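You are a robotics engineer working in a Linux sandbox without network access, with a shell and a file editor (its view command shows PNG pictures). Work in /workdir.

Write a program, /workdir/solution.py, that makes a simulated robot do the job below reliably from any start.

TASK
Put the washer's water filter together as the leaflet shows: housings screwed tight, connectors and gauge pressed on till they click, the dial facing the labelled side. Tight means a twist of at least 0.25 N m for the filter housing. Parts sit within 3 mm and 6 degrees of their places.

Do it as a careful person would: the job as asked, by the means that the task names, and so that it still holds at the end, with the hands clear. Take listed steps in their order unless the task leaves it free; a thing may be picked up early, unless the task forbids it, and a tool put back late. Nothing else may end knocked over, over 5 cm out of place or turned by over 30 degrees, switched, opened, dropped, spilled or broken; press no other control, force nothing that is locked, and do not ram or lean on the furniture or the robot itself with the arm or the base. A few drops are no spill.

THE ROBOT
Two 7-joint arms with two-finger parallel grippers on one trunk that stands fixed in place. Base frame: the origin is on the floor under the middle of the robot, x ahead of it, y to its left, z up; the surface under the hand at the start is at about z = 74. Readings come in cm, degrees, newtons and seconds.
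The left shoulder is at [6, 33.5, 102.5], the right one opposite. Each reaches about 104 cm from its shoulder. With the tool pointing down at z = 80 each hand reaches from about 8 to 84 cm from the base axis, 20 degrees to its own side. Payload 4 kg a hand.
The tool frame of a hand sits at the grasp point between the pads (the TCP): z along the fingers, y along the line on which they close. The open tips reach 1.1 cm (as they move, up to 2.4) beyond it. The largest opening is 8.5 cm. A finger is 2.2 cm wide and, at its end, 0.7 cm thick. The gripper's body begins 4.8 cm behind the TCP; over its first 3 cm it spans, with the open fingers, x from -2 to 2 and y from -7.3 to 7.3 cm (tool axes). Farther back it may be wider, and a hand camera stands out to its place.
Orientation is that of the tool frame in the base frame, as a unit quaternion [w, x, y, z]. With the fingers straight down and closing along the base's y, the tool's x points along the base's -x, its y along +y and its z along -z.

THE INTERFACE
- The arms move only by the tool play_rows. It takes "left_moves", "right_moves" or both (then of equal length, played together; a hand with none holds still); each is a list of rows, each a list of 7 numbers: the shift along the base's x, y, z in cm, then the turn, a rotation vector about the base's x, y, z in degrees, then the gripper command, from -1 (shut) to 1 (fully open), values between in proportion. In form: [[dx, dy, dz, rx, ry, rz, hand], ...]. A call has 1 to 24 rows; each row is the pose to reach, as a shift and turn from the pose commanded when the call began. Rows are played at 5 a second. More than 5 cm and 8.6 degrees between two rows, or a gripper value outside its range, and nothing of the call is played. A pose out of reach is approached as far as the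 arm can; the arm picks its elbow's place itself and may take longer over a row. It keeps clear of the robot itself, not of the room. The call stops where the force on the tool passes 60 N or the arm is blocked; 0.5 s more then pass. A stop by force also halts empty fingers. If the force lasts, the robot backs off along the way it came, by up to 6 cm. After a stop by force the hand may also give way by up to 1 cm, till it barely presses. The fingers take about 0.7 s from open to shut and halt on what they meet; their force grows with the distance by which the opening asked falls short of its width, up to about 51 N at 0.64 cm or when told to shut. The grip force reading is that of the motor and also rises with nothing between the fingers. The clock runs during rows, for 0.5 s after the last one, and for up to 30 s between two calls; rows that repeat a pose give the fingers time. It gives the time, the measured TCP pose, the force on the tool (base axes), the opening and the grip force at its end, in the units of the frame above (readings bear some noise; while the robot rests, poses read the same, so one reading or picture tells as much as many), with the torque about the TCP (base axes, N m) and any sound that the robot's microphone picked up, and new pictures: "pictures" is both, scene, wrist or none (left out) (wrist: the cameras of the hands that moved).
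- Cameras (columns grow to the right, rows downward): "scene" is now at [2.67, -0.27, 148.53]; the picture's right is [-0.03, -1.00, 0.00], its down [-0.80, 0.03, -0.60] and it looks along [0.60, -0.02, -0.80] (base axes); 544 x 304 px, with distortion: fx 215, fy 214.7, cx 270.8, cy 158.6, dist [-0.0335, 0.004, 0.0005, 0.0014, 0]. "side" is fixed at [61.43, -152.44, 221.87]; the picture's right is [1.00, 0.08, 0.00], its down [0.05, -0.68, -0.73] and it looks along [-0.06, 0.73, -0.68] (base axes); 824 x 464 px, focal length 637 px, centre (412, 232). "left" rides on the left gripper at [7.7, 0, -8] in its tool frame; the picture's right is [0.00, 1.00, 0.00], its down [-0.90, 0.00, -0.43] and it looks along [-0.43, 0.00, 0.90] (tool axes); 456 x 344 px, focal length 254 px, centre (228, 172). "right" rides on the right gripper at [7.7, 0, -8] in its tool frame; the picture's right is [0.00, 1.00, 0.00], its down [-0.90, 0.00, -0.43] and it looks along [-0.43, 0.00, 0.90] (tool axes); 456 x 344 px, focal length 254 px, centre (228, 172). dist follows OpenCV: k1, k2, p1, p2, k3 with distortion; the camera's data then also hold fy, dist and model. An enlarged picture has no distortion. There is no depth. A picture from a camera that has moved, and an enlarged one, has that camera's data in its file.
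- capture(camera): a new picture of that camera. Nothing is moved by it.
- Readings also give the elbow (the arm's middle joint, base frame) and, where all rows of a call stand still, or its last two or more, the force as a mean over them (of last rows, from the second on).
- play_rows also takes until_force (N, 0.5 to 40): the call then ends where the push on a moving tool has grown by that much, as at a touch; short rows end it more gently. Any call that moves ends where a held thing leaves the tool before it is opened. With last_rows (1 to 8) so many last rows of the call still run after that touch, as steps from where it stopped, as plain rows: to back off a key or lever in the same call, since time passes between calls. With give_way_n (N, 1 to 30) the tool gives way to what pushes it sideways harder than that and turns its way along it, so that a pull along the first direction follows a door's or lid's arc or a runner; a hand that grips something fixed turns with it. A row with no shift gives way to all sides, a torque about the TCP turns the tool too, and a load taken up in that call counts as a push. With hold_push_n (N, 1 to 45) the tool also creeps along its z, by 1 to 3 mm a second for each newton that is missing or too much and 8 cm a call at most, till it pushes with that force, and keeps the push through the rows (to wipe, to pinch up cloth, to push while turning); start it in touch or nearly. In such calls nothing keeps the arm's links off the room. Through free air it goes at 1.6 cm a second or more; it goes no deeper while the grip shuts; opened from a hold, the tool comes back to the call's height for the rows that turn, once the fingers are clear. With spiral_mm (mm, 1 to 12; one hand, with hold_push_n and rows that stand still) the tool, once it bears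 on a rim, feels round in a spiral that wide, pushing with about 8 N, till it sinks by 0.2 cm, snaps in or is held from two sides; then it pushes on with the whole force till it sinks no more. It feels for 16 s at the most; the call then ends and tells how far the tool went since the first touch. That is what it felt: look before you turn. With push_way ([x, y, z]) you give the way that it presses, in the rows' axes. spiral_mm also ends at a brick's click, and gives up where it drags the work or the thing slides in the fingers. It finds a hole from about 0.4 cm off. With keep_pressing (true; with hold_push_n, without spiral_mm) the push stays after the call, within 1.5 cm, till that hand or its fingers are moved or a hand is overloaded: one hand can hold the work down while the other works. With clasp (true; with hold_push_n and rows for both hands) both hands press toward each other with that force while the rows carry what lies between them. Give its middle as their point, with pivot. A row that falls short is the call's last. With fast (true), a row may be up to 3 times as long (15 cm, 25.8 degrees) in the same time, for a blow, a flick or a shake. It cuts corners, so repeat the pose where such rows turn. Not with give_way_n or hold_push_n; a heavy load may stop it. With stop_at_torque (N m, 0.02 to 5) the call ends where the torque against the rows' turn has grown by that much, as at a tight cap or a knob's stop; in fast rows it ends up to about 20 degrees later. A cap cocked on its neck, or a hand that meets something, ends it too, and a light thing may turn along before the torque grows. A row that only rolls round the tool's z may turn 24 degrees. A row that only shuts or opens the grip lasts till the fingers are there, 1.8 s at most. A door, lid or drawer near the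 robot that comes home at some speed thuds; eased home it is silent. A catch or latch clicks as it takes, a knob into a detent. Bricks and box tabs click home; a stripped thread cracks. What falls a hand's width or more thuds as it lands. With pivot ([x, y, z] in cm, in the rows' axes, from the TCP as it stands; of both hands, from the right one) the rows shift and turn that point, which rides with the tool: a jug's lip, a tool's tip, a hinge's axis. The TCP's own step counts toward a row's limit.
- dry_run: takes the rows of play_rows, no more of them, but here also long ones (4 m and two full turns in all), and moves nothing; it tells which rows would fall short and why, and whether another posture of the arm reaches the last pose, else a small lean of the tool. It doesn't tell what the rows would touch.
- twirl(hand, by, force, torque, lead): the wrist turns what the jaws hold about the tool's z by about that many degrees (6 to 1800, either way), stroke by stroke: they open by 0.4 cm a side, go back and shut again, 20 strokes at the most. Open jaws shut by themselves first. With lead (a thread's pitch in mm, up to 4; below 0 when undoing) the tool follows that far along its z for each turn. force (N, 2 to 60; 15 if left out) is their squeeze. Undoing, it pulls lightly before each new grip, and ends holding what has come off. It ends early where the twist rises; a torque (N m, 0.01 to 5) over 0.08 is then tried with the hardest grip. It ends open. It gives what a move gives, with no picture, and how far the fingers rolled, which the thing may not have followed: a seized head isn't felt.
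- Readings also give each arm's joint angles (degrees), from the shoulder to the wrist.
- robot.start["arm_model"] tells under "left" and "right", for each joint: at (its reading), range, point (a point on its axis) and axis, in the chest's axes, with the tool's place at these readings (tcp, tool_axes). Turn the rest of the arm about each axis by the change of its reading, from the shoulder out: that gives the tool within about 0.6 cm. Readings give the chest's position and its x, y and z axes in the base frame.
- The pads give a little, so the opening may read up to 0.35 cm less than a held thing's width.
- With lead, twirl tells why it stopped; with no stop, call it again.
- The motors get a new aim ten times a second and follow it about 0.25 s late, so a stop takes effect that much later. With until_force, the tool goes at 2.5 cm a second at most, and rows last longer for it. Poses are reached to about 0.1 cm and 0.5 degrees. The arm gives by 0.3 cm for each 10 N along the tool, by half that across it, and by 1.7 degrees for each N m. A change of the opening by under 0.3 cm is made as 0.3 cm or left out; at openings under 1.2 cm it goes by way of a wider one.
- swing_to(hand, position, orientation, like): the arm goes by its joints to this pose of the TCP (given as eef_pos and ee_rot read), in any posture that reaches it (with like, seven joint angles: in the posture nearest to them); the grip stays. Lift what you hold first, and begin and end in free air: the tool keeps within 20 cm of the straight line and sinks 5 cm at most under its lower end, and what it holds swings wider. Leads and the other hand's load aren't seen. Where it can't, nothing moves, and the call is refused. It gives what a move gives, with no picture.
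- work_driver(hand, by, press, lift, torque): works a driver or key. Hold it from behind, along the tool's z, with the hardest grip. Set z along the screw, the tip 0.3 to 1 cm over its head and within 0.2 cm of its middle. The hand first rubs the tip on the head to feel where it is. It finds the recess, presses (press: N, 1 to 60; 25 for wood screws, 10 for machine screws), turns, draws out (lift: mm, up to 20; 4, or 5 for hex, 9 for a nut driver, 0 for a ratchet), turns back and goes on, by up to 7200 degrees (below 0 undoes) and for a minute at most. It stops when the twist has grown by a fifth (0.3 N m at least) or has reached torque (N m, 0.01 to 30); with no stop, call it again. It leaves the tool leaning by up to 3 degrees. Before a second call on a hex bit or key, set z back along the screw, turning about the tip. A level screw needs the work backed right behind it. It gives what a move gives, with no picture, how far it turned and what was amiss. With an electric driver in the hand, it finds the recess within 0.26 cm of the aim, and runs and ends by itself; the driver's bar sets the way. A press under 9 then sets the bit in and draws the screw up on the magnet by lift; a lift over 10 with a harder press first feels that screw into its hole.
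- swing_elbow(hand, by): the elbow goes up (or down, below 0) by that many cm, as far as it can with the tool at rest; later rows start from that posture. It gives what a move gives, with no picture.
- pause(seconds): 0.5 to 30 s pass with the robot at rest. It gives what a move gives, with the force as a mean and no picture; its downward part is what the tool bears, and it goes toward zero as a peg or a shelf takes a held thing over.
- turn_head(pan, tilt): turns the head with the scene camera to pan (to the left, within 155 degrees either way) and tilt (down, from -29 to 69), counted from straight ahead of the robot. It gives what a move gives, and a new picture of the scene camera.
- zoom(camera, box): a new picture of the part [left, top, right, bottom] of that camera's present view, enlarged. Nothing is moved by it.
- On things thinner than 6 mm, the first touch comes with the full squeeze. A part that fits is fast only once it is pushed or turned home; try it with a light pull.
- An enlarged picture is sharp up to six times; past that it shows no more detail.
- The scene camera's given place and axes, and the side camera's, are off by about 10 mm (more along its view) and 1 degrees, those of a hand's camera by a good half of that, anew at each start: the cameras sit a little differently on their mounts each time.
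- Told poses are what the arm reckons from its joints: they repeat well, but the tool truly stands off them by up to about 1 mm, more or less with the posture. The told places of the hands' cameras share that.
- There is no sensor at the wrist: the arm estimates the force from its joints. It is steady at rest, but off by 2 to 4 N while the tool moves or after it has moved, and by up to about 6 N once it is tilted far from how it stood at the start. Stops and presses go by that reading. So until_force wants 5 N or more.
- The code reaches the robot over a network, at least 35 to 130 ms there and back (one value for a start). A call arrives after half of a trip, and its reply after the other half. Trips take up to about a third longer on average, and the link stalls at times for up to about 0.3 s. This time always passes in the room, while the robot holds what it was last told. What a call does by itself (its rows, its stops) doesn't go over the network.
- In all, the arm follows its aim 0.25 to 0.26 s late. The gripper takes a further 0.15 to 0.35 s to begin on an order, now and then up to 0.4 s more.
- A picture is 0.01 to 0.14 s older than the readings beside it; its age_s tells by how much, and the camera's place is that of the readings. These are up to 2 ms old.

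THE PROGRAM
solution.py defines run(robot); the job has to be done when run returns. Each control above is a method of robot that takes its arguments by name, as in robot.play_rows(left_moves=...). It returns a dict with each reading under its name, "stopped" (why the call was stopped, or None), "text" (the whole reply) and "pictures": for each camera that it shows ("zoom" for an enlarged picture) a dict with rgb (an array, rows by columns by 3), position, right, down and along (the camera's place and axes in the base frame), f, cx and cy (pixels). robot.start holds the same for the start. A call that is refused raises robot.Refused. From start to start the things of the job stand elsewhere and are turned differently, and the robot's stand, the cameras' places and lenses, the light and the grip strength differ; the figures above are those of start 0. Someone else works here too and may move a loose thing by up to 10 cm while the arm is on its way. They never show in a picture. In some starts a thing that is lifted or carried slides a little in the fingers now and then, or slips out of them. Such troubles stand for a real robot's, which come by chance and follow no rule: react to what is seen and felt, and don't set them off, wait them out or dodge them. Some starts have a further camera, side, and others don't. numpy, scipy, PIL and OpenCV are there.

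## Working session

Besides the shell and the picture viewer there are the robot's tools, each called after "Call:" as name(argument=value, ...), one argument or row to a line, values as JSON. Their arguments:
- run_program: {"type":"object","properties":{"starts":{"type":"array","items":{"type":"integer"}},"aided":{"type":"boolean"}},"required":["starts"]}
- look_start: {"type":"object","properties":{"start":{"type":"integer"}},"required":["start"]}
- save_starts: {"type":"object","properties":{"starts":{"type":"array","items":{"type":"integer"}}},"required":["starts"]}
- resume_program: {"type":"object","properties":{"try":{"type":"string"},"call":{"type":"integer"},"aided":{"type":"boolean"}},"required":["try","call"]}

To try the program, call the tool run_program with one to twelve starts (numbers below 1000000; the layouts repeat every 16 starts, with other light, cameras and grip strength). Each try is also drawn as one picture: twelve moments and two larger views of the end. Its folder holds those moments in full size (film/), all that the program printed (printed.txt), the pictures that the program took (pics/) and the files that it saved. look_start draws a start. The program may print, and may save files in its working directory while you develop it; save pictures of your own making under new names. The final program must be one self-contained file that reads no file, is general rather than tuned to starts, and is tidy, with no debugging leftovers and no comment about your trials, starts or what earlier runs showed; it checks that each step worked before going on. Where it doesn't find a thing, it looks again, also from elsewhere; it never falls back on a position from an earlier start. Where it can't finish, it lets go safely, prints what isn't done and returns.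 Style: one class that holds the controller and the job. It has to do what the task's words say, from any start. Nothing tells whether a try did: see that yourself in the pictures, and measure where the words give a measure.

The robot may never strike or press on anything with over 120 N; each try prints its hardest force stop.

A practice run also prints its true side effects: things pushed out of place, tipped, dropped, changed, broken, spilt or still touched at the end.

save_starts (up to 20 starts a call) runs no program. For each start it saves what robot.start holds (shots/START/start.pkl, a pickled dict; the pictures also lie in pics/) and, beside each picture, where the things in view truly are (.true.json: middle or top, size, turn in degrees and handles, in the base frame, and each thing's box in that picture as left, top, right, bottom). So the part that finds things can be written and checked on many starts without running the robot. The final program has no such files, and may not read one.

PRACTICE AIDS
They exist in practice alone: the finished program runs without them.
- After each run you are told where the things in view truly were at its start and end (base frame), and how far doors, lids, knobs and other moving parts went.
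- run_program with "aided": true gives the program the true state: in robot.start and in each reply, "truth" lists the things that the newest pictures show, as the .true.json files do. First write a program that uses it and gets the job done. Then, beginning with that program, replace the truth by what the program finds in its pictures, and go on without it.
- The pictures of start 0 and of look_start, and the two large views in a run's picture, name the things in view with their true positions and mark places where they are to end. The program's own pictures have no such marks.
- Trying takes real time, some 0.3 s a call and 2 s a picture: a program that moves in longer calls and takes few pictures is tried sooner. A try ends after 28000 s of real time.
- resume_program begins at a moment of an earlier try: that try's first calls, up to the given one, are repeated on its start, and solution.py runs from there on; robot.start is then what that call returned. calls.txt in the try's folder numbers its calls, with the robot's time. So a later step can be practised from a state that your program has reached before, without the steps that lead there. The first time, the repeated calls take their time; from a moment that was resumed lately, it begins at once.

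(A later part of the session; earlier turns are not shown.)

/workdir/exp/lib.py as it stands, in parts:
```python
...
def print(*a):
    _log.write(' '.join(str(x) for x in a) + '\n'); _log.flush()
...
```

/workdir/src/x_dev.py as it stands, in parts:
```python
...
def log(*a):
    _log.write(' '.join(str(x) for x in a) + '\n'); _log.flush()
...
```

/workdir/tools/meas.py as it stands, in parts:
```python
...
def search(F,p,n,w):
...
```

```bash
cd /workdir && cat src/x_dev.py; ls exp tools runs | head -150; cat exp/chaos.py; cat tools/ed.py tools/rec.py
```

```text
# ---- development harness (logging only)
import pickle, time, traceback
np.set_printoptions(precision=2, suppress=True, linewidth=200)
_log = open('log.txt', 'w')
def log(*a):
    _log.write(' '.join(str(x) for x in a) + '\n'); _log.flush()
_print = print
def print(*a):
    log('PRINT', *a); _print(*a)

class Dev(FilterAssembler):
    recs = []; ncall = 0; truth = None; pic = None; tag = ''
    def t(self): return f"[{self.ncall} t={self.state['time_s']:.0f}]"
    def call(self, control, **k):
        t = self.state['time_s']; self.ncall += 1
        try: r = super().call(control, **k)
        except RuntimeError as e:
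            log(self.t(), '   CALLFAIL', control, e, self.state.get('stopped')); raise
        if r.get('truth'): self.truth = r['truth']
        if control == 'capture': self.pic = r['pictures'][k['camera']]
        if control == 'twirl': log(self.t(), '   twirl', k['by'], r['fingers rolled'], r['strokes'], r['stopped'])
        if control == 'swing_to': log(self.t(), '   SWING', round(r['time_s'] - t, 1))
        extra = [l for l in r['text'].split('\n') if any(w in l for w in ('reach', 'heard', 'went since', 'short'))]
        if control != 'twirl' and (r.get('stopped') or extra):
            h = k.get('hand') or ('left' if 'left_moves' in k else 'right')
            log(self.t(), '   STOP', (r.get('stopped') or '').split('; the comm')[0].replace('the force on the tool changed by as much as was asked', 'touch')[11:130], extra, 'z', r[h + '_eef_pos'][2], 'F', r[h + '_force'], 'T', r[h + '_wrist_torque'], {a: b for a, b in k.items() if a in ('hold_push_n', 'position')})
        return r
    def miss(self, part, pose):
        if pose is None: return 'NONE'
        c = place(pose, part.middle); word = {'ring': 'ring', 'housing': 'housing'}.get(part.kind, part.name)
        ts = [t for t in self.truth or [] if word in t['name']]
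        txt = f'at {c} tilt {tilt(pose):.0f}'
        if ts:
            t = min(ts, key=lambda t: length(c - t['centre'])); txt += f" err {c - t['centre']} true tilt {t.get('tilt')}"
        return txt
    def look(self, hand):
        v = super().look(hand); tag, self.tag = self.tag, 'other'
        self.recs.append(dict(tag=tag, call=self.ncall, hand=hand, pic=self.pic, tool=self.pose(hand), width=self.state[hand + '_width'], err=self.mount_error[hand],
                              poses=[t.pose for t in (self.manifold, self.leaflet, *self.parts)], truth=self.truth,
                              load=self.load and (self.parts.index(self.load.part) if False else [p is self.load.part for p in self.parts].index(True), self.load.pose)))
        return v
    def calibrate_hand(self, hand):
        self.tag = 'cal'; M = super().calibrate_hand(hand); log(self.t(), 'cal', hand, step_between(np.eye(4), M), step_between(np.eye(4), self.mount_error[hand])); return M
    def take_stock(self, *v):
        super().take_stock(*v); log(self.t(), 'stock: leaflet', None if self.leaflet.pose is None else self.leaflet.pose[:3, 3], 'missing', [p.name for p in self.parts if p.pose is None])
    def plan(self, part, *a):
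        t0 = time.time(); plan = super().plan(part, *a)
        if plan is None: log(self.t(), 'NOPLAN', part.name, self.miss(part, part.pose)); return None
        hand, hold, goal = plan
        log(self.t(), 'PLAN', part.name, self.miss(part, part.pose)[:40], hand, 'hold', [h is hold for h in part.holds].index(True), 'w', hold.width, 'seat' if goal is None else f'{goal[:3, 3]} tilt {tilt(goal):.0f}', f'{time.time() - t0:.1f}s'); return hand, hold, goal
    def plan_push(self, part):
        t0 = time.time(); hand, a, b = super().plan_push(part)
        log(self.t(), 'PUSH', part.name, self.miss(part, part.pose), hand, a[:3, 3], b, f'lean {180 - tilt(a):.0f} {time.time() - t0:.1f}s'); return hand, a, b
    def locate(self, hand, part):
        self.tag = 'locate ' + part.name; super().locate(hand, part); log(self.t(), ' locate', self.miss(part, part.pose))
    def stand_off(self, *a):
        self.grasp = super().stand_off(*a); return self.grasp
    def look_from(self, hand, point, distance, *a):
        if not a: log(self.t(), ' LOOK from above', hand, np.array(point)); self.tag = 'above ' + self.working.name
        return super().look_from(hand, point, distance, *a)
    def take(self, hand, part, hold, poses):
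        try: super().take(hand, part, hold, poses)
        finally: log(self.t(), ' take w', self.state[hand + '_width'], 'gf', self.state[hand + '_gripper_force'], 'off', step_between(self.grasp, self.pose(hand)), 'F', self.state[hand + '_force'])
    def measure_load(self):
        self.tag = 'load ' + self.load.part.name; before = self.load_pose(); v = super().measure_load(); now = self.load_pose(); p = self.load.part
        log(self.t(), ' load change', step_between(before, now), self.miss(p, now)[-45:], 'agree', round(agreement(v, p.pieces, now), 2), 'w', self.state[self.load.hand + '_width']); return v
    def seat_seen(self, view, part):
        s = super().seat_seen(view, part); log(self.t(), ' seat', s[:3, 3], (s - self.manifold.pose @ part.seat)[:2, 3]); return s
    def feel(self, hand, goal, *a):
        left = super().feel(hand, goal, *a)
        if left > .25: log(self.t(), ' feel left', round(left, 2))
        return left
    def inspect(self, view, part):
        self.recs[-1]['tag'] = 'inspect ' + part.name; P = super().inspect(view, part)
        log(self.t(), ' inspect', None if P is None else ((P - self.manifold.pose @ part.seat)[:3, 3], round(agreement(view, part.pieces, P), 2)), self.miss(part, P), *(['yaw', round(heading(P), 1), 'dial', dial_marks(view, P)] if part.kind == 'gauge' and P is not None else [])); return P
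    def work_on(self, part, only_aside=False):
        self.troubles = 0; self.working = part; super().work_on(part, only_aside)
    def take_up_again(self, part):
        self.troubles += 1
        if self.troubles > 7: raise KeyError('too many troubles')
        super().take_up_again(part)
def run(robot):
    d = Dev(robot)
    try: d.run()
    except Exception: log(traceback.format_exc()); _print('CRASH')
    log(d.t(), 'end')
    pickle.dump(d.recs, open('recs.pkl', 'wb'))
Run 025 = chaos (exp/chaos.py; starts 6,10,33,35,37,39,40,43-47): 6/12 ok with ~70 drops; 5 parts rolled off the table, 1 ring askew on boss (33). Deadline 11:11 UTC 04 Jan
exp:
chaos.py
e1.py
e10.py
e11.py
e12.py
e2.py
e3.py
e4.py
e5.py
e6.py
e7.py
e8.py
e9.py
kin.py
lib.py
tw.py
x_data.py

runs:
002_start0
003_start0
004_start0
005_start0
006_start0
007_start0
008_start0
009_start0
010_start0
011_start0
012_start0
013_start0
014_start0
015_start4
015_start6
016_start13
016_start2
016_start4
016_start6
017_start16
017_start17
017_start18
017_start19
017_start20
017_start23
017_start24
017_start25
017_start26
017_start28
017_start29
017_start31
018_start0
018_start1
018_start3
018_start5
019_start0
019_start1
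019_start3
019_start5
019_start7
019_start8
020_start8
021_start0
021_start1
021_start10
021_start13
021_start15
021_start2
021_start3
021_start4
021_start5
021_start6
021_start7
021_start9
022_start5
023_start5
024_start0
024_start10
024_start11
024_start12
024_start13
024_start14
024_start15
024_start2
024_start4
024_start6
024_start8
024_start9
025_start10
025_start33
025_start35
025_start37
025_start39
025_start40
025_start43
025_start44
025_start45
025_start46
025_start47
025_start6

tools:
cal.py
dev.py
dims.py
drops.py
ed.py
heads.py
insp.py
loads.py
locs.py
m1.py
m2.py
m3.py
m4.py
meas.py
parts.py
plans.py
rec.py
tight.py
tile.py


# ---- stress harness: lets go of parts on the way
import zlib
class Chaos(Dev):
    def __init__(self, robot):
        super().__init__(robot); self.rng = np.random.default_rng(zlib.crc32(robot.start['pictures']['scene']['rgb'].tobytes())); self.dropped = set()
    def play(self, hand, steps, **options):
        if self.load and not options and len(steps) >= 5 and self.load.part.name not in self.dropped and self.rng.random() < .33:
            self.dropped.add(self.load.part.name); k = int(self.rng.integers(0, len(steps)))
            shut, wide = 2 * self.opening[hand] / FULL_OPENING - 1, min(1, 2 * (self.load.width + 1.5) / FULL_OPENING - 1)
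            steps = [*steps, steps[-1], steps[-1], steps[-1]]
            rows = [[*map(float, s), float(shut if i < max(k - 2, 0) else wide)] for i, s in enumerate(steps[:min(k + 3, 24)])]
            load, self.load = self.load, None
            self.call('play_rows', **{f'{hand}_moves': rows}, pictures='none'); log(self.t(), 'CHAOS', load.part.name, 'at', self.state[hand + '_eef_pos'])
            self.call('pause', seconds=.7); self.grip(hand, 0)
            raise RuntimeError(f'drop {load.part.name}')
        return super().play(hand, steps, **options)
Dev = Chaos
def edit(p,*pairs):
    p='/workdir/src/'+p; s=open(p).read()
    for a,b in pairs:
        if isinstance(a,tuple): i=s.index(a[0]); j=s.index(a[1],i) if a[1] else len(s); s=s[:i]+b+s[j:]
        else:
            assert s.count(a)==1,(p,a,s.count(a)); s=s.replace(a,b)
    open(p,'w').write(s)
only='abcdefg'
exec(open('/workdir/tools/dev.py').read())
parts=parts_in_order()
def truth_of(r,part,c):
    word={'ring':'ring','housing':'housing'}.get(part.kind,part.name)
    ts=[t for t in r['truth'] or [] if word in t['name']]
    return min(ts,key=lambda t:length(c-t['centre'])) if ts else None
def recs(pat):
    for d in sorted(glob.glob('runs/'+pat)):
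        if os.path.exists(d+'/recs.pkl'):
            for r in pickle.load(open(d+'/recs.pkl','rb')):
                r['run']=d[5:]; yield r
class Fake(FilterAssembler):
    def __init__(s,r):
        super().__init__(SimpleNamespace(start={}))
        s.r=r; s.mount_error[r['hand']]=r['err']
        for t,p in zip((s.manifold,s.leaflet,*s.parts),r['poses']): t.pose=p
        s.table=s.manifold.pose[2,3]
        s.state[r['hand']+'_width']=r['width']
        if r['load']: s.load=SimpleNamespace(hand=r['hand'],part=s.parts[r['load'][0]],pose=r['load'][1],width=r['width'])
    def call(s,*a,**k): return {'pictures':{s.r['hand']:s.r['pic']}}
    def pose(s,h): return s.r['tool']
def save(ims,cols,scale=1):
    tile([np.ascontiguousarray(i) for i in ims],'/tmp/o.png',cols,scale)
```

```bash
cd /workdir && cat tools/drops.py; grep -h -B3 -A8 "slipped" runs/021_start*/log.txt runs/024_start*/log.txt | cut -c1-210 | head -190
```

```text
import re,glob,sys,numpy as np
for f in sorted(glob.glob('/workdir/runs/'+sys.argv[1]+'/log.txt')):
    L=open(f).read().split('\n')
    for i,l in enumerate(L):
        m=re.search(r'CHAOS (.*) at \[(.*)\]',l)
        if m:
            p=np.array(eval(m[2])); out='?'
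            for n in L[i+1:]:
                k=re.search(r'PLAN .* at \[([^\]]*)\] tilt (\d+)',n)
                if k: q=np.array(k[1].split(),float); out=f'{q.round(0)} tilt {k[2]} dist {np.hypot(*(q-p)[:2]):.0f}' if m[1] in n else 'seat'; break
                if 'not to be seen' in n: out='LOST'; break
            print(f.split('/')[-2][4:],m[1][:22].ljust(22),p.round(0),out)
[144 t=198]  take w 5.18 gf 49.3 off [-0.01  0.05 -0.02 -0.03 -0.18  0.17] F [0.6, 0.2, 2.8]
[146 t=203]    STOP row 15 (left hand): the held thing left the tool ['heard: thud'] z 90.07 F [0.6, 1.7, -3.3] T [-0.62, 0.16, 0.15] {}
PRINT Looking again, as stopped in row 15 (left hand): the held thing left the tool; the commanded pose is now the measured one.
[147 t=203]    CALLFAIL play_rows the housing of the sediment stage slipped out of the fingers None
PRINT Looking again, as the housing of the sediment stage slipped out of the fingers.
[151 t=209]  inspect None NONE
[161 t=216] stock: leaflet [77.01 -3.24 74.17] missing []
[161 t=216] PLAN housing of the sediment stage at [41.07 37.91 76.84] tilt 90 err [-0.1 left hold 10 w 5.17 [50.   28.   74.02] tilt 0 2.7s
[164 t=224]  locate at [41.01 37.83 76.84] tilt 90 err [-0.19 -0.17  0.04] true tilt 92
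[167 t=230]  take w 5.12 gf 49.7 off [-0.01 -0.03  0.    0.12 -0.16  0.07] F [1.6, 1.1, -2.1]
[171 t=236]  load change [-0.04  0.23 -0.02  2.35  0.76  0.04]  ] tilt 3 err [-0.07 -0.02  0.2 ] true tilt 3 agree 0.74 w 5.12
[173 t=239]    STOP row 5 (left hand): touch [] z 80.65 F [1.6, 1.1, -4.1] T [-0.57, 0.05, 0.16] {}
[173 t=239]  feel left 0.33
--
[424 t=969]    STOP row 11 (right hand): touch [] z 83.86 F [1.2, 0.4, -0.2] T [-0.49, 0.27, 0.15] {}
[425 t=970]    STOP row 3 (right hand): touch [] z 83.87 F [1.3, 0.5, -0.8] T [-0.56, 0.29, 0.11] {}
[425 t=970]  feel left 0.6
[426 t=977]    CALLFAIL play_rows the gauge slipped out of the fingers stopped in row 4 (right hand): the held thing left the tool; the commanded pose is now the measured one
PRINT Looking again, as the gauge slipped out of the fingers.
[432 t=985]  inspect (array([0.05, 0.07, 0.11]), np.float64(0.63)) at [ 55.98 -22.14  80.23] tilt 1 err [-0.02 -0.04  0.03] true tilt 0 yaw 111.5 dial 0.06675062972292191
[436 t=989]  inspect (array([0.03, 0.08, 0.11]), np.float64(0.65)) at [ 55.96 -22.14  80.22] tilt 1 err [-0.04 -0.04  0.02] true tilt 0 yaw 111.0 dial 0.06297229219143577
[441 t=1002]  take w 1.98 gf 51.0 off [-0.01  0.   -0.01 -0.13  0.09  0.3 ] F [-0.6, -0.3, -1.0]
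[449 t=1013]  inspect (array([0.06, 0.03, 0.08]), np.float64(0.7)) at [ 55.98 -22.15  80.19] tilt 1 err [-0.02 -0.05 -0.01] true tilt 0 yaw 175.4 dial 0.11586901763224182
[453 t=1024]    STOP  ['heard: snap'] z 85.79 F [-11.4, -2.8, 45.2] T [-0.25, 0.32, -0.1] {'hold_push_n': 45.0}
[458 t=1029]  inspect (array([ 0.03, -0.01, -0.02]), np.float64(0.71)) at [ 55.93 -22.24  80.1 ] tilt 0 err [-0.07 -0.04  0.  ] true tilt 0 yaw -177.4 dial 0.11460957178841309
[458 t=1029]  inspect (array([ 0.03, -0.01, -0.02]), np.float64(0.71)) at [ 55.93 -22.24  80.1 ] tilt 0 err [-0.07 -0.04  0.  ] true tilt 0 yaw -177.4 dial 0.11460957178841309
PRINT The filter is put together.
--
[98 t=151] PLAN sediment cartridge at [ 79.18 -12.55  77.99] tilt 0 err [-0 right hold 1 w 3.78 seat 0.8s
[101 t=153]  locate at [ 79.01 -12.49  77.99] tilt 0 err [-0.19  0.01 -0.01] true tilt 0
[104 t=159]  take w 3.76 gf 43.3 off [ 0.    0.03  0.06 -0.04 -0.43  0.18] F [0.7, -1.1, 1.5]
[106 t=162]    CALLFAIL play_rows the sediment cartridge slipped out of the fingers stopped in row 8 (right hand): the held thing left the tool; the commanded pose is now the measured one
PRINT Looking again, as the sediment cartridge slipped out of the fingers.
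[112 t=173]  inspect None NONE
[122 t=179] stock: leaflet [87.64  6.   74.17] missing []
[122 t=179] PLAN sediment cartridge at [ 69.44 -29.42  77.99] tilt 0 err [   right hold 1 w 3.78 seat 0.6s
[125 t=192]  locate at [ 69.28 -29.34  77.99] tilt 0 err [  1.98 -42.54   2.09] true tilt 90
[130 t=199]  take w 3.76 gf 43.9 off [-0.01  0.04  0.01 -0.58  0.29 -0.05] F [0.1, -0.1, 0.0]
[134 t=204]  load change [-0.05 -0.1  -0.02 -0.97 -0.03  0.01] ] tilt 1 err [-6.41 -3.08  9.44] true tilt 90 agree 0.75 w 3.76
[134 t=204]  seat [60.86 10.13 78.3 ] [-0.04 -0.04]
[139 t=210]  inspect (array([-0.01,  0.  ,  0.13]), np.float64(0.91)) at [60.86 10.22 82.43] tilt 1 err [-6.44 -2.98  6.53] true tilt 90
--
[169 t=248] PLAN housing of the sediment stage at [59.96 34.92 78.95] tilt 0 err [ 0.06 left hold 0 w 5.17 seat 0.6s
[172 t=253]  locate at [59.88 34.94 78.82] tilt 0 err [-0.02 -0.06  0.02] true tilt 0
[177 t=261]  take w 5.17 gf 39.6 off [-0.03 -0.05  0.09  0.1  -0.19 -0.05] F [0.6, 0.6, 1.3]
[179 t=264]    CALLFAIL play_rows the housing of the sediment stage slipped out of the fingers stopped in row 5 (left hand): the held thing left the tool; the commanded pose is now the measured one
PRINT Looking again, as the housing of the sediment stage slipped out of the fingers.
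[183 t=268]  inspect None NONE
[193 t=273] stock: leaflet [86.29  2.42 74.17] missing []
[193 t=273] PLAN housing of the sediment stage at [64.24 45.71 76.82] tilt 90 err [-0.1 left hold 11 w 5.17 [60.   35.   73.99] tilt 0 3.2s
[196 t=289]    SWING 2.9
[198 t=290]  locate at [64.3  45.73 76.81] tilt 90 err [-0.1   0.13  0.01] true tilt 92
[201 t=296]  take w 5.17 gf 39.1 off [ 0.02 -0.03 -0.02  0.13 -0.09  0.03] F [0.1, 1.0, 1.5]
[205 t=305]    SWING 3.3
[207 t=307]  load change [-0.03  0.02  0.07  0.45  0.22 -0.01] 1.42] tilt 1 err [0.05 0.03 0.22] true tilt 2 agree 0.69 w 5.17
--
[129 t=199] PLAN carbon cartridge at [ 62.39 -44.26  78.01] tilt 0 err [-0 right hold 0 w 3.78 seat 0.6s
[132 t=204]  locate at [ 62.36 -44.29  78.01] tilt 0 err [-0.04  0.01  0.01] true tilt 0
[135 t=210]  take w 3.67 gf 50.1 off [ 0.05  0.02  0.13  0.02  0.09 -0.16] F [-0.2, 0.2, 4.3]
[137 t=211]    CALLFAIL play_rows the carbon cartridge slipped out of the fingers stopped in row 1 (right hand): the held thing left the tool; the commanded pose is now the measured one
PRINT Looking again, as the carbon cartridge slipped out of the fingers.
[143 t=221]  inspect None NONE
[153 t=227] stock: leaflet [87.85 -4.23 74.18] missing []
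[153 t=227] PLAN carbon cartridge at [ 62.55 -44.38  78.01] tilt 0 err [0. right hold 0 w 3.78 seat 0.6s
[156 t=235]  locate at [ 62.52 -44.43  78.01] tilt 0 err [ 0.02 -0.03  0.01] true tilt 0
[159 t=240]  take w 3.67 gf 49.7 off [-0.06 -0.07 -0.03  0.02 -0.02 -0.37] F [0.5, 0.7, 3.0]
[163 t=245]  load change [-0.05 -0.09  0.01 -0.1   0.01  0.  ] 1] tilt 0 err [ 0.01 -0.01  0.01] true tilt 0 agree 0.85 w 3.64
[163 t=245]  seat [60.96 -7.97 78.32] [-0.01 -0.04]
[168 t=251]  inspect (array([ 0.07, -0.03,  0.11]), np.float64(0.81)) at [61.01 -7.97 82.42] tilt 1 err [0.01 0.03 0.12] true tilt 0
--
[434 t=1071] PLAN outlet connector at [36.5  -4.77 75.38] tilt 90 err [ 0.  left hold 5 w 2.76 [40.  7. 74.] tilt 0 2.8s
[437 t=1078]  locate at [36.6  -4.8  75.38] tilt 90 err [ 0.1   0.   -0.02] true tilt 90
[440 t=1083]  take w 2.8 gf 50.4 off [ 0.    0.03  0.03  0.07 -0.26  0.28] F [1.0, -3.2, 0.7]
[442 t=1089]    CALLFAIL play_rows the outlet connector slipped out of the fingers stopped in row 22 (left hand): the held thing left the tool; the commanded pose is now the measured one
PRINT Looking again, as the outlet connector slipped out of the fingers.
[450 t=1104]  inspect None NONE
[460 t=1109] stock: leaflet [82.03  0.81 74.18] missing []
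[460 t=1109] PLAN outlet connector at [44.92 -8.27 75.38] tilt 90 err [-0.0 right hold 6 w 2.76 [40. -7. 74.] tilt 0 2.8s
[463 t=1120]  locate at [45.   -8.3  75.38] tilt 90 err [-0.    0.   -0.02] true tilt 90
[466 t=1125]  take w 2.8 gf 50.5 off [ 0.03  0.03 -0.01 -0.42  0.07 -0.09] F [-3.2, -0.4, 0.8]
[471 t=1133]  load change [-0.1   0.05 -0.14  0.14  0.13  0.06] 1] tilt 0 err [-0.06  0.08 -0.09] true tilt 0 agree 0.88 w 2.8
[475 t=1138] PLAN outlet connector at [40.07 -6.96 76.92] tilt 0 err [-0.13 right hold 0 w 1.28 seat 0.8s
[478 t=1145]    SWING 3.6
--
[497 t=1178]    SWING 3.0
[499 t=1179]  locate at [ 58.06 -27.49  74.96] tilt 90 err [-0.04  0.01 -0.04] true tilt 90
[502 t=1185]  take w 4.2 gf 50.3 off [ 0.04  0.03  0.05  0.22 -0.18  0.02] F [-2.5, -0.4, 0.2]
[505 t=1191]    CALLFAIL play_rows the gauge slipped out of the fingers stopped in row 1 (right hand): the held thing left the tool; the commanded pose is now the measured one
PRINT Looking again, as the gauge slipped out of the fingers.
[512 t=1202]  inspect None NONE
[522 t=1209] stock: leaflet [82.03  0.81 74.18] missing ['gauge']
PRINT Looking again, as no hand can take the gauge where it is.
[532 t=1239]  inspect None NONE
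[542 t=1245] stock: leaflet [82.03  0.81 74.18] missing ['gauge']
PRINT Looking again, as no hand can take the gauge where it is.
[552 t=1275]  inspect None NONE
[562 t=1281] stock: leaflet [82.03  0.81 74.18] missing ['gauge']
--
[129 t=189]  take w 3.72 gf 36.6 off [-0.03  0.03  0.04 -0.15  0.02  0.09] F [-0.3, -0.4, 1.0]
[131 t=191]    STOP row 5 (right hand): the held thing left the tool ['heard: thud'] z 91.72 F [0.0, -0.2, 0.3] T [0.02, 0.05, 0.35] {}
PRINT Looking again, as stopped in row 5 (right hand): the held thing left the tool; the commanded pose is now the measured one.
[132 t=192]    CALLFAIL play_rows the resin cartridge slipped out of the fingers None
PRINT Looking again, as the resin cartridge slipped out of the fingers.
[136 t=197]  inspect None NONE
[146 t=202] stock: leaflet [86.28  2.13 74.16] missing []
[146 t=202] PLAN resin cartridge at [ 73.66 -39.01  75.87] tilt 90 err [- right hold 8 w 3.78 seat 0.5s
[149 t=210]  locate at [ 73.52 -38.98  75.86] tilt 90 err [-0.18  0.02 -0.04] true tilt 90
[152 t=216]  take w 3.72 gf 36.2 off [-0.04  0.01  0.04 -0.45  0.26 -0.05] F [-0.9, -1.0, -2.1]
[156 t=223]  load change [ 0.04 -0.2  -0.31 -2.29 -0.65  0.01]  tilt 2 err [ 0.03  0.01 -0.08] true tilt 180 agree 0.9 w 3.72
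[156 t=223]  seat [ 61.   -16.21  78.29] [ 0.   -0.03]
[161 t=229]  inspect (array([-0.  ,  0.1 , -0.03]), np.float64(0.86)) at [ 60.97 -16.09  82.26] tilt 0 err [-0.03  0.21 -0.14] true tilt 178
--
[200 t=406] PLAN housing of the carbon stage at [68.79 20.68 76.81] tilt 90 err [-0.0 left hold 10 w 5.17 [45.    7.   73.99] tilt 0 2.9s
[203 t=411]  locate at [68.82 20.67 76.79] tilt 90 err [ 0.02  0.07 -0.01] true tilt 92
[206 t=417]  take w 5.17 gf 37.1 off [ 0.06 -0.07  0.05 -0.12 -0.31  0.18] F [-0.9, -0.1, 2.0]
[208 t=419]    CALLFAIL play_rows the housing of the carbon stage slipped out of the fingers stopped in row 4 (left hand): the held thing left the tool; the commanded pose is now the measured one
PRINT Looking again, as the housing of the carbon stage slipped out of the fingers.
[216 t=432]  inspect None NONE
[226 t=437] stock: leaflet [86.27  2.13 74.16] missing []
[226 t=437] PLAN housing of the carbon stage at [74.67 18.62 76.81] tilt 90 err [ 5.8 left hold 9 w 5.17 [45.    7.   73.99] tilt 0 3.0s
[229 t=447]  locate at [74.63 18.52 76.8 ] tilt 90 err [ 5.83 -2.08 -0.  ] true tilt 92
[232 t=452]  take w 5.12 gf 36.6 off [ 0.06 -0.03  0.05 -0.16  0.04  0.16] F [-1.0, 0.7, 0.8]
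[237 t=461]  load change [-0.08  0.22  0.01  3.04 -0.69 -0.08] ] tilt 3 err [-4.42 12.33  4.53] true tilt 92 agree 0.72 w 5.12
[241 t=466] PLAN housing of the carbon stage at [44.99  6.98 78.9 ] tilt 0 err [-4.31 right hold 0 w 5.17 seat 1.7s
[246 t=478]  locate at [45.05  6.95 78.81] tilt 0 err [-4.25 12.35  2.01] true tilt 92
--
[305 t=782] PLAN strainer at [ 86.52 -49.8   75.59] tilt 0 err [-0 right hold 3 w 1.35 [50.    7.   73.99] tilt 0 3.9s
[308 t=790]  locate at [ 86.6  -49.83  75.59] tilt 0 err [-0.    0.07 -0.01] true tilt 0
[313 t=797]  take w 1.36 gf 37.0 off [-0.05  0.08 -0.19 -0.14 -0.08 -0.13] F [0.9, -0.8, -1.4]
[315 t=802]    CALLFAIL play_rows the strainer slipped out of the fingers stopped in row 14 (right hand): the held thing left the tool; the commanded pose is now the measured one
PRINT Looking again, as the strainer slipped out of the fingers.
[321 t=814]  inspect None NONE
[331 t=821] stock: leaflet [86.27  2.13 74.16] missing []
[331 t=821] PLAN strainer at [82.17  3.61 74.69] tilt 90 err [-4.4 left hold 6 w 1.35 [65.   21.   73.99] tilt 0 3.7s
[334 t=836]    SWING 4.0
[336 t=837]  locate at [82.1   3.53 74.68] tilt 90 err [-4.5  53.43 -0.92] true tilt 0
[339 t=842]  take w 1.36 gf 36.7 off [ 0.01  0.01 -0.03  0.06  0.04  0.22] F [-2.5, -1.0, 1.2]
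[343 t=850]    SWING 2.5
[345 t=851]  load change [-0.15 -0.41 -0.07 -0.15 -0.    0.06] tilt 0 err [-21.74  70.51   2.38] true tilt 0 agree 0.68 w 1.36
--
[366 t=877] PLAN inlet connector at [ 86.66 -36.78  75.36] tilt 90 err [  right hold 8 w 2.76 [50.   14.   73.99] tilt 0 3.1s
[371 t=890]  locate at [ 86.87 -37.05  75.37] tilt 90 err [ 0.27 -0.25 -0.03] true tilt 90
[374 t=895]  take w 2.75 gf 36.6 off [ 0.02 -0.04 -0.05 -0.07 -0.    0.02] F [-0.3, -3.9, -0.4]
[376 t=897]    CALLFAIL play_rows the inlet connector slipped out of the fingers stopped in row 4 (right hand): the held thing left the tool; the commanded pose is now the measured one
PRINT Looking again, as the inlet connector slipped out of the fingers.
[382 t=907]  inspect None NONE
[392 t=914] stock: leaflet [86.27  2.13 74.16] missing []
[392 t=914] PLAN inlet connector at [ 88.37 -43.03  75.36] tilt 90 err [  right hold 24 w 2.76 [43.5   4.4  75.37] tilt 90 7.6s
[395 t=928]  locate at [ 88.27 -43.03  75.36] tilt 90 err [ 1.67 -6.23 -0.04] true tilt 90
[395 t=928] PLAN inlet connector at [ 88.27 -43.03  75.36] tilt 90 err [  right hold 33 w 6.0 [42.4   5.5  75.37] tilt 90 8.5s
[398 t=939]  locate at [ 88.25 -43.01  75.36] tilt 90 err [ 1.65 -6.21 -0.04] true tilt 90
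[400 t=943]  feel left 0.28
[401 t=944]  take w 6.0 gf 36.8 off [-0.09  0.07 -0.22 -0.03  0.02  0.31] F [0.2, -1.1, -1.4]
--
[234 t=565] PLAN housing of the resin stage at [40.12  7.01 78.92] tilt 0 err [-0.18 right hold 0 w 5.17 seat 0.9s
[239 t=576]  locate at [40.3   7.03 78.84] tilt 0 err [0.   0.03 0.04] true tilt 0
[243 t=582]  take w 5.12 gf 50.2 off [-0.04 -0.03 -0.05  0.09 -0.18 -0.25] F [-0.6, -0.3, -1.0]
[245 t=584]    CALLFAIL play_rows the housing of the resin stage slipped out of the fingers stopped in row 5 (right hand): the held thing left the tool; the commanded pose is now the measured one
PRINT Looking again, as the housing of the resin stage slipped out of the fingers.
[249 t=588]  inspect None NONE
[259 t=594] stock: leaflet [76.65 -3.33 74.3 ] missing []
[259 t=594] PLAN housing of the resin stage at [32.82  1.17 76.83] tilt 90 err [-0.1 left hold 16 w 5.17 [ 65.   -35.    74.01] tilt 0 3.0s
[262 t=603]  locate at [32.96  1.15 76.84] tilt 90 err [-0.04 -0.05  0.04] true tilt 92
[266 t=610]  take w 5.12 gf 50.2 off [-0.02 -0.03  0.03  0.05 -0.11  0.33] F [1.6, -0.6, 0.9]
[270 t=620]    SWING 3.5
[272 t=621]  load change [-0.01  0.03  0.01  0.78 -0.03 -0.01] 5] tilt 1 err [-0.3  -0.15 -0.05] true tilt 2 agree 0.75 w 5.12
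[276 t=626] PLAN housing of the resin stage at [ 65.03 -34.97  78.85] tilt 0 err [-0 right hold 0 w 5.17 seat 0.8s
--
[337 t=822] PLAN inlet connector at [65.07 27.96 77.03] tilt 0 err [0.07  left hold 0 w 1.28 seat 0.8s
[343 t=835]  locate at [64.88 27.84 77.01] tilt 0 err [-0.12 -0.06  0.01] true tilt 0
[347 t=842]  take w 1.22 gf 51.1 off [-0.01  0.01  0.02  0.05  0.09 -0.23] F [0.7, -0.1, 0.7]
[349 t=844]    CALLFAIL play_rows the inlet connector slipped out of the fingers stopped in row 4 (left hand): the held thing left the tool; the commanded pose is now the measured one
PRINT Looking again, as the inlet connector slipped out of the fingers.
[353 t=847]  inspect None NONE
[363 t=854] stock: leaflet [76.65 -3.32 74.3 ] missing []
[363 t=854] PLAN inlet connector at [62.81 24.46 75.39] tilt 90 err [ 0.0 left hold 6 w 2.76 [65.   28.   74.01] tilt 0 2.7s
[366 t=869]    SWING 5.5
[368 t=870]  locate at [62.95 24.34 75.39] tilt 90 err [ 0.15 -0.16 -0.01] true tilt 90
[372 t=876]  take w 2.75 gf 50.7 off [-0.04 -0.02 -0.04 -0.15  0.03  0.09] F [0.7, -1.2, 1.2]
[376 t=882]  load change [0.03 0.01 0.03 0.1  0.09 0.  ] 1] tilt 0 err [-0.01 -0.18  0.01] true tilt 1 agree 0.84 w 2.75
[380 t=887] PLAN inlet connector at [64.99 27.96 77.03] tilt 0 err [-0.01 left hold 0 w 1.28 seat 0.9s
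--
[163 t=239]    SWING 5.2
[165 t=240]  locate at [68.82 42.11 76.79] tilt 90 err [ 0.02 -0.19 -0.01] true tilt 92
[169 t=246]  take w 5.11 gf 39.5 off [-0.01  0.01  0.04  0.03  0.08  0.23] F [0.3, 0.8, -0.3]
[171 t=252]    CALLFAIL play_rows the housing of the sediment stage slipped out of the fingers stopped in row 19 (left hand): the held thing left the tool; the commanded pose is now the measured one
PRINT Looking again, as the housing of the sediment stage slipped out of the fingers.
[175 t=263]    SWING 2.5
[178 t=265]  inspect None NONE
[188 t=270] stock: leaflet [81.5  -1.88 74.18] missing []
```

View /workdir/start0/pics/000_side.png

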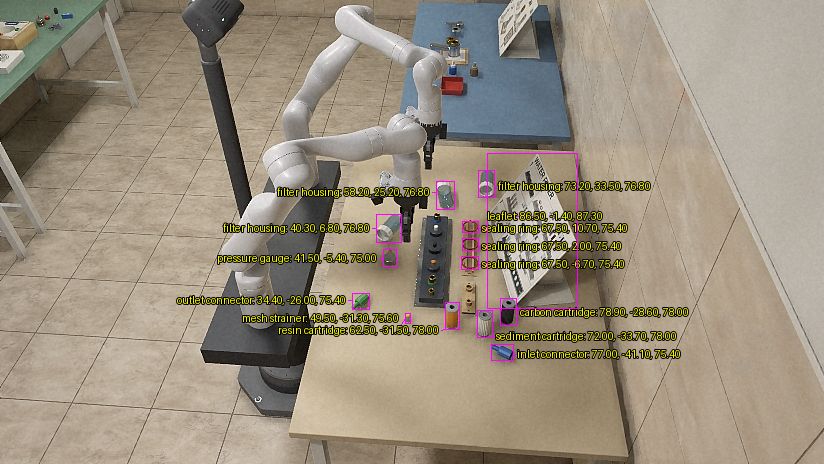

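```bash
cd /workdir && python tools/drops.py '025_*' | grep -v "sealing ring"; grep -B4 -A3 "CHAOS" runs/025_start{10,35,39,40,44,45}/log.txt | grep -B7 "missing \['" | cut -c1-200 | tail -40
```

```text
start10 sediment cartridge     [61. 10. 92.] [83. 44. 76.] tilt 90 dist 41
start10 housing of the sedimen [63. 17. 99.] [59. 41. 77.] tilt 90 dist 24
start10 housing of the carbon  [60. 15. 99.] [42. 30. 77.] tilt 90 dist 24
start10 housing of the resin s [46. -4. 90.] [87. 22. 77.] tilt 90 dist 49
start35 carbon cartridge       [56.  2. 92.] [43. -8. 76.] tilt 90 dist 17
start35 resin cartridge        [56. -5. 98.] [44. 11. 76.] tilt 90 dist 20
start35 housing of the carbon  [60. 29. 90.] [59. 30. 77.] tilt 90 dist 1
start37 sediment cartridge     [56. 15. 92.] [49. 12. 77.] tilt 110 dist 8
start37 inlet connector        [56. 22. 90.] [62. 29. 75.] tilt 90 dist 10
start37 outlet connector       [ 42. -15.  88.] [35. -9. 77.] tilt 0 dist 10
start37 gauge                  [ 56. -12.  84.] ?
start39 housing of the carbon  [71. 34. 87.] [73. 31. 77.] tilt 90 dist 3
start39 housing of the resin s [40. 20. 93.] [58. 23. 79.] tilt 90 dist 19
start40 housing of the carbon  [61.  2. 99.] [60. 27. 77.] tilt 90 dist 25
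start40 strainer               [61. 17. 94.] LOST
start43 sediment cartridge     [ 64. -18.  92.] [ 67. -35.  76.] tilt 90 dist 17
start43 housing of the sedimen [56. 31. 89.] [54. 43. 77.] tilt 90 dist 12
start43 housing of the carbon  [56.  2. 99.] [45.  6. 77.] tilt 90 dist 12
start43 strainer               [ 69. -21.  94.] [ 72. -27.  75.] tilt 90 dist 6
start43 inlet connector        [60. 29. 93.] [57. 34. 75.] tilt 90 dist 5
start43 gauge                  [ 57. -28.  86.] [ 58. -24.  75.] tilt 90 dist 5
start44 resin cartridge        [ 58. -17.  92.] [ 57. -41.  76.] tilt 90 dist 24
start44 housing of the resin s [63.  5. 93.] [72.  6. 77.] tilt 93 dist 9
start44 outlet connector       [39. -5. 88.] LOST
start45 sediment cartridge     [61. 10. 92.] [53.  5. 76.] tilt 90 dist 9
start45 resin cartridge        [69. -7. 92.] [ 76. -13.  76.] tilt 90 dist 10
start45 housing of the sedimen [54. 31. 90.] [74. 35. 77.] tilt 90 dist 20
start45 housing of the carbon  [64. 33. 92.] [58. 36. 77.] tilt 90 dist 7
start45 housing of the resin s [61. -6. 99.] [48.  9. 77.] tilt 90 dist 20
start45 gauge                  [ 60. -29.  86.] [ 63. -29.  76.] tilt 69 dist 3
start46 resin cartridge        [ 57. -10.  92.] [ 43. -25.  76.] tilt 90 dist 21
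start46 housing of the carbon  [51. 24. 90.] [56. 47. 77.] tilt 90 dist 24
start46 inlet connector        [40. 12. 87.] [30. -5. 75.] tilt 90 dist 20
start47 resin cartridge        [ 73. -25.  92.] [ 87. -29.  76.] tilt 90 dist 15
start47 inlet connector        [ 64. -27.  93.] [ 65. -36.  75.] tilt 90 dist 8
start47 gauge                  [ 61. -29.  89.] [ 45. -34.  76.] tilt 69 dist 17
start6 carbon cartridge       [56.  2. 92.] [66. -8. 76.] tilt 90 dist 14
start6 resin cartridge        [56. -8. 92.] [ 31. -22.  76.] tilt 90 dist 29
start6 housing of the carbon  [48. 35. 91.] [40. 42. 77.] tilt 90 dist 11
start6 housing of the resin s [ 43. -33.  90.] [ 50. -14.  77.] tilt 90 dist 20
start6 inlet connector        [60. 16. 88.] [67. 25. 75.] tilt 90 dist 11
start6 outlet connector       [40. -8. 87.] [ 39. -10.  75.] tilt 90 dist 3
start6 gauge                  [ 56. -17.  84.] ?
runs/025_start10/log.txt-[438 t=897] PLAN housing of the resin stage at [46.45 15.43 76.8 ] tilt 90 err [-0.1 right hold 9 w 5.17 [45.   -7.   73.98] tilt 0 3.3s
runs/025_start10/log.txt-[443 t=910]  locate at [46.48 15.38 76.79] tilt 90 err [-0.12 -0.12 -0.01] true tilt 92
runs/025_start10/log.txt-[447 t=916]  take w 5.12 gf 43.4 off [-0.05  0.02  0.01 -0.09 -0.35 -0.5 ] F [-0.1, -1.3, -0.7]
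runs/025_start10/log.txt-[449 t=922]    STOP  ['heard: thud, thud, thud'] z 90.29 F [-1.0, -0.9, -1.3] T [0.12, 0.3, -0.03] {}
runs/025_start10/log.txt:[449 t=922] CHAOS housing of the resin stage at [45.72, -3.67, 90.29]
runs/025_start10/log.txt-PRINT Looking again, as drop housing of the resin stage.
runs/025_start10/log.txt-[456 t=934]  inspect None NONE
runs/025_start10/log.txt-[466 t=939] stock: leaflet [87.42  5.93 74.21] missing ['housing of the resin stage']
--
runs/025_start35/log.txt-[174 t=261]  inspect (array([-0.01,  0.02,  0.09]), np.float64(0.9)) at [56.04  1.97 82.39] tilt 0 err [ 0.04 -0.03  0.09] true tilt 180
runs/025_start35/log.txt-[174 t=261] PLAN resin cartridge at [48.27  3.96 78.  ] tilt 0 err [-0.03 right hold 0 w 3.78 seat 1.1s
runs/025_start35/log.txt-[179 t=272]  locate at [48.36  3.99 78.  ] tilt 0 err [ 0.06 -0.01  0.  ] true tilt 0
runs/025_start35/log.txt-[183 t=278]  take w 3.77 gf 43.8 off [-0.03  0.01 -0.02  0.19  0.12 -0.11] F [-1.4, -0.4, -0.2]
runs/025_start35/log.txt:[185 t=280] CHAOS resin cartridge at [55.55, -5.48, 97.68]
runs/025_start35/log.txt-PRINT Looking again, as drop resin cartridge.
runs/025_start35/log.txt-[191 t=286]  inspect None NONE
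runs/025_start35/log.txt-[201 t=292] stock: leaflet [81.47  1.03 74.26] missing ['strainer']
--
runs/025_start35/log.txt-[290 t=536]  inspect (array([-0.02,  0.01,  0.06]), np.float64(0.73)) at [56.03 10.17 82.09] tilt 0 err [ 0.03 -0.03  0.09] true tilt 0
runs/025_start35/log.txt-[290 t=536] PLAN housing of the carbon stage at [70.3  29.16 76.82] tilt 90 err [ 0.1 left hold 15 w 5.17 [65. 35. 74.] tilt 0 2.3s
runs/025_start35/log.txt-[293 t=541]  locate at [70.26 29.21 76.81] tilt 90 err [0.06 0.01 0.01] true tilt 92
runs/025_start35/log.txt-[297 t=547]  take w 5.16 gf 43.6 off [ 0.03 -0.01  0.08  0.1  -0.12  0.15] F [-0.1, 0.2, 3.4]
runs/025_start35/log.txt:[299 t=550] CHAOS housing of the carbon stage at [59.76, 28.99, 90.13]
runs/025_start35/log.txt-PRINT Looking again, as drop housing of the carbon stage.
runs/025_start35/log.txt-[305 t=558]  inspect None NONE
runs/025_start35/log.txt-[315 t=564] stock: leaflet [81.47  1.02 74.26] missing ['strainer']
--
runs/025_start39/log.txt-[272 t=614] PLAN housing of the resin stage at [33.77 21.96 76.82] tilt 90 err [-0.2 left hold 4 w 5.17 [40. 21. 74.] tilt 0 2.5s
runs/025_start39/log.txt-[275 t=621]  locate at [34.05 22.07 76.8 ] tilt 90 err [0.05 0.07 0.  ] true tilt 92
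runs/025_start39/log.txt-[280 t=629]  take w 5.16 gf 40.7 off [ 0.02 -0.   -0.01  0.06  0.19 -0.11] F [-1.9, -1.0, -0.4]
runs/025_start39/log.txt-[282 t=634]    STOP  ['heard: thud'] z 93.32 F [2.7, -0.7, 4.1] T [-0.14, 0.69, 0.0] {}
runs/025_start39/log.txt:[282 t=634] CHAOS housing of the resin stage at [39.61, 20.21, 93.32]
runs/025_start39/log.txt-PRINT Looking again, as drop housing of the resin stage.
runs/025_start39/log.txt-[290 t=647]  inspect None NONE
runs/025_start39/log.txt-[300 t=654] stock: leaflet [84.24 -1.9  74.28] missing ['housing of the resin stage']
```

```bash
cd /workdir && cat > tools/moved.py <<'E'
import re,glob,sys,numpy as np
for f in sorted(sum((glob.glob('/workdir/runs/'+a+'/log.txt') for a in sys.argv[1:]),[])):
    L=open(f).read().split('\n'); p=None
    for l in L:
        k=re.search(r't=(\d+)\] PLAN (.*) at \[([^\]]*)\] tilt (\d+)',l)
        if k: p=np.array(k[3].split(),float); name=k[2]; t=k[1]; line=l
        m=re.search(r'locate (at \[([^\]]*)\]|NONE)',l)
        if m and p is not None:
            if m[2] is None: print(f.split('/')[-2],t,name,'NONE')
            else:
                q=np.array(m[2].split(),float)
                if np.linalg.norm(q-p)>1.2: print(f.split('/')[-2],t,name,p,q,l.split('err')[-1])
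            p=None
        if 'met something' in l or 'missed the' in l: print(f.split('/')[-2],l)
E
python tools/moved.py '021_*' '024_*' '025_*'
```

```text
021_start0 874 gauge NONE
021_start0 890 gauge NONE
021_start10 210 carbon cartridge [59.17 -9.35 80.18] [57.83 -0.25 80.18]  [ -3.17 -10.45  -2.12] true tilt 0
021_start10 227 carbon cartridge [57.83 -0.25 80.18] [67.01 13.06 75.88]  [ 6.01  2.86 -6.42] true tilt 0
021_start10 273 carbon cartridge [59.17 -9.22 80.18] [57.85 -0.41 80.18]  [ -3.15 -10.61  -2.12] true tilt 0
021_start10 290 carbon cartridge [57.85 -0.41 80.18] [67.01 13.06 75.88]  [ 6.01  2.86 -6.42] true tilt 0
021_start10 334 carbon cartridge [59.16 -9.14 80.18] [5.785e+01 4.000e-02 8.018e+01]  [ -3.15 -10.16  -2.12] true tilt 0
021_start10 351 carbon cartridge NONE
021_start10 392 carbon cartridge NONE
021_start10 412 carbon cartridge [59.17 -9.06 80.18] [57.89 -0.32 80.18]  [ -3.11 -10.52  -2.12] true tilt 0
021_start10 430 carbon cartridge [57.89 -0.32 80.18] [67.03 13.05 75.88]  [ 6.03  2.85 -6.42] true tilt 0
021_start10 474 carbon cartridge [59.17 -9.15 80.18] [57.45  0.16 80.53]  [ -3.55 -10.04  -1.77] true tilt 0
021_start13 209 housing of the sediment stage [55.66 36.78 76.82] [49.81 46.1  76.81]  [-0.09  0.1   0.01] true tilt 92
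021_start13 961 gauge [ 65.19 -23.49  74.95] [ 65.35 -24.04  76.15]  [ 0.25 -0.54  1.05] true tilt 86
021_start13 988 gauge NONE
021_start13 1006 gauge NONE
021_start13 PRINT Looking again, as the right hand missed the gauge.
021_start13 1172 gauge NONE
021_start13 1193 gauge NONE
021_start13 1213 gauge NONE
021_start13 PRINT Looking again, as the right hand missed the gauge.
021_start13 1266 gauge NONE
021_start13 1288 gauge NONE
021_start13 1307 gauge NONE
021_start13 1326 gauge NONE
021_start6 264 housing of the sediment stage [65.09 42.04 80.42] [66.99 39.12 76.82]  [ 0.09 -0.08  0.02] true tilt 92
021_start6 1325 gauge [62.88 -4.83 75.32] [61.95 -5.19 76.16]  [-0.35 -0.29  0.46] true tilt 71
021_start6 1339 gauge NONE
024_start14 412 housing of the carbon stage [50.   28.02 76.85] [48.78 28.12 76.82]  [0.08 0.22 0.02] true tilt 92
024_start14 595 housing of the resin stage [38.66  6.59 76.84] [37.73 10.68 76.84]  [ 0.93 -0.92  0.04] true tilt 92
024_start14 608 housing of the resin stage [37.73 10.68 76.84] [35.68 13.2  76.84]  [ 0.18 -0.1   0.04] true tilt 92
024_start2 1040 gauge [ 60.97 -32.    74.96] [ 60.08 -31.12  76.42]  [-0.02 -0.12  0.12] true tilt 115
025_start35 PRINT Looking again, as the right hand met something on its way to the housing of the resin stage.
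025_start39 698 housing of the resin stage NONE
025_start39 1148 housing of the resin stage [58.24 23.43 79.28] [56.04 15.1  81.53]  [ 0.04 -0.1  -0.47] true tilt 0
025_start39 1229 housing of the resin stage NONE
025_start40 478 housing of the carbon stage [45.   14.04 79.67] [44.72 12.73 78.83]  [ 0.02 -0.07  0.03] true tilt 0
025_start44 456 housing of the carbon stage [40.03 20.98 76.77] [36.81 22.98 76.81]  [0.01 0.08 0.01] true tilt 92
025_start46 411 housing of the carbon stage [85.06 29.66 76.81] [94.89 28.21 76.8 ]  [ 9.89 -1.39  0.  ] true tilt 92
025_start47 398 housing of the sediment stage [67.12 21.18 76.84] [68.35 16.07 76.82]  [ 1.15 -5.23  0.02] true tilt 92
```

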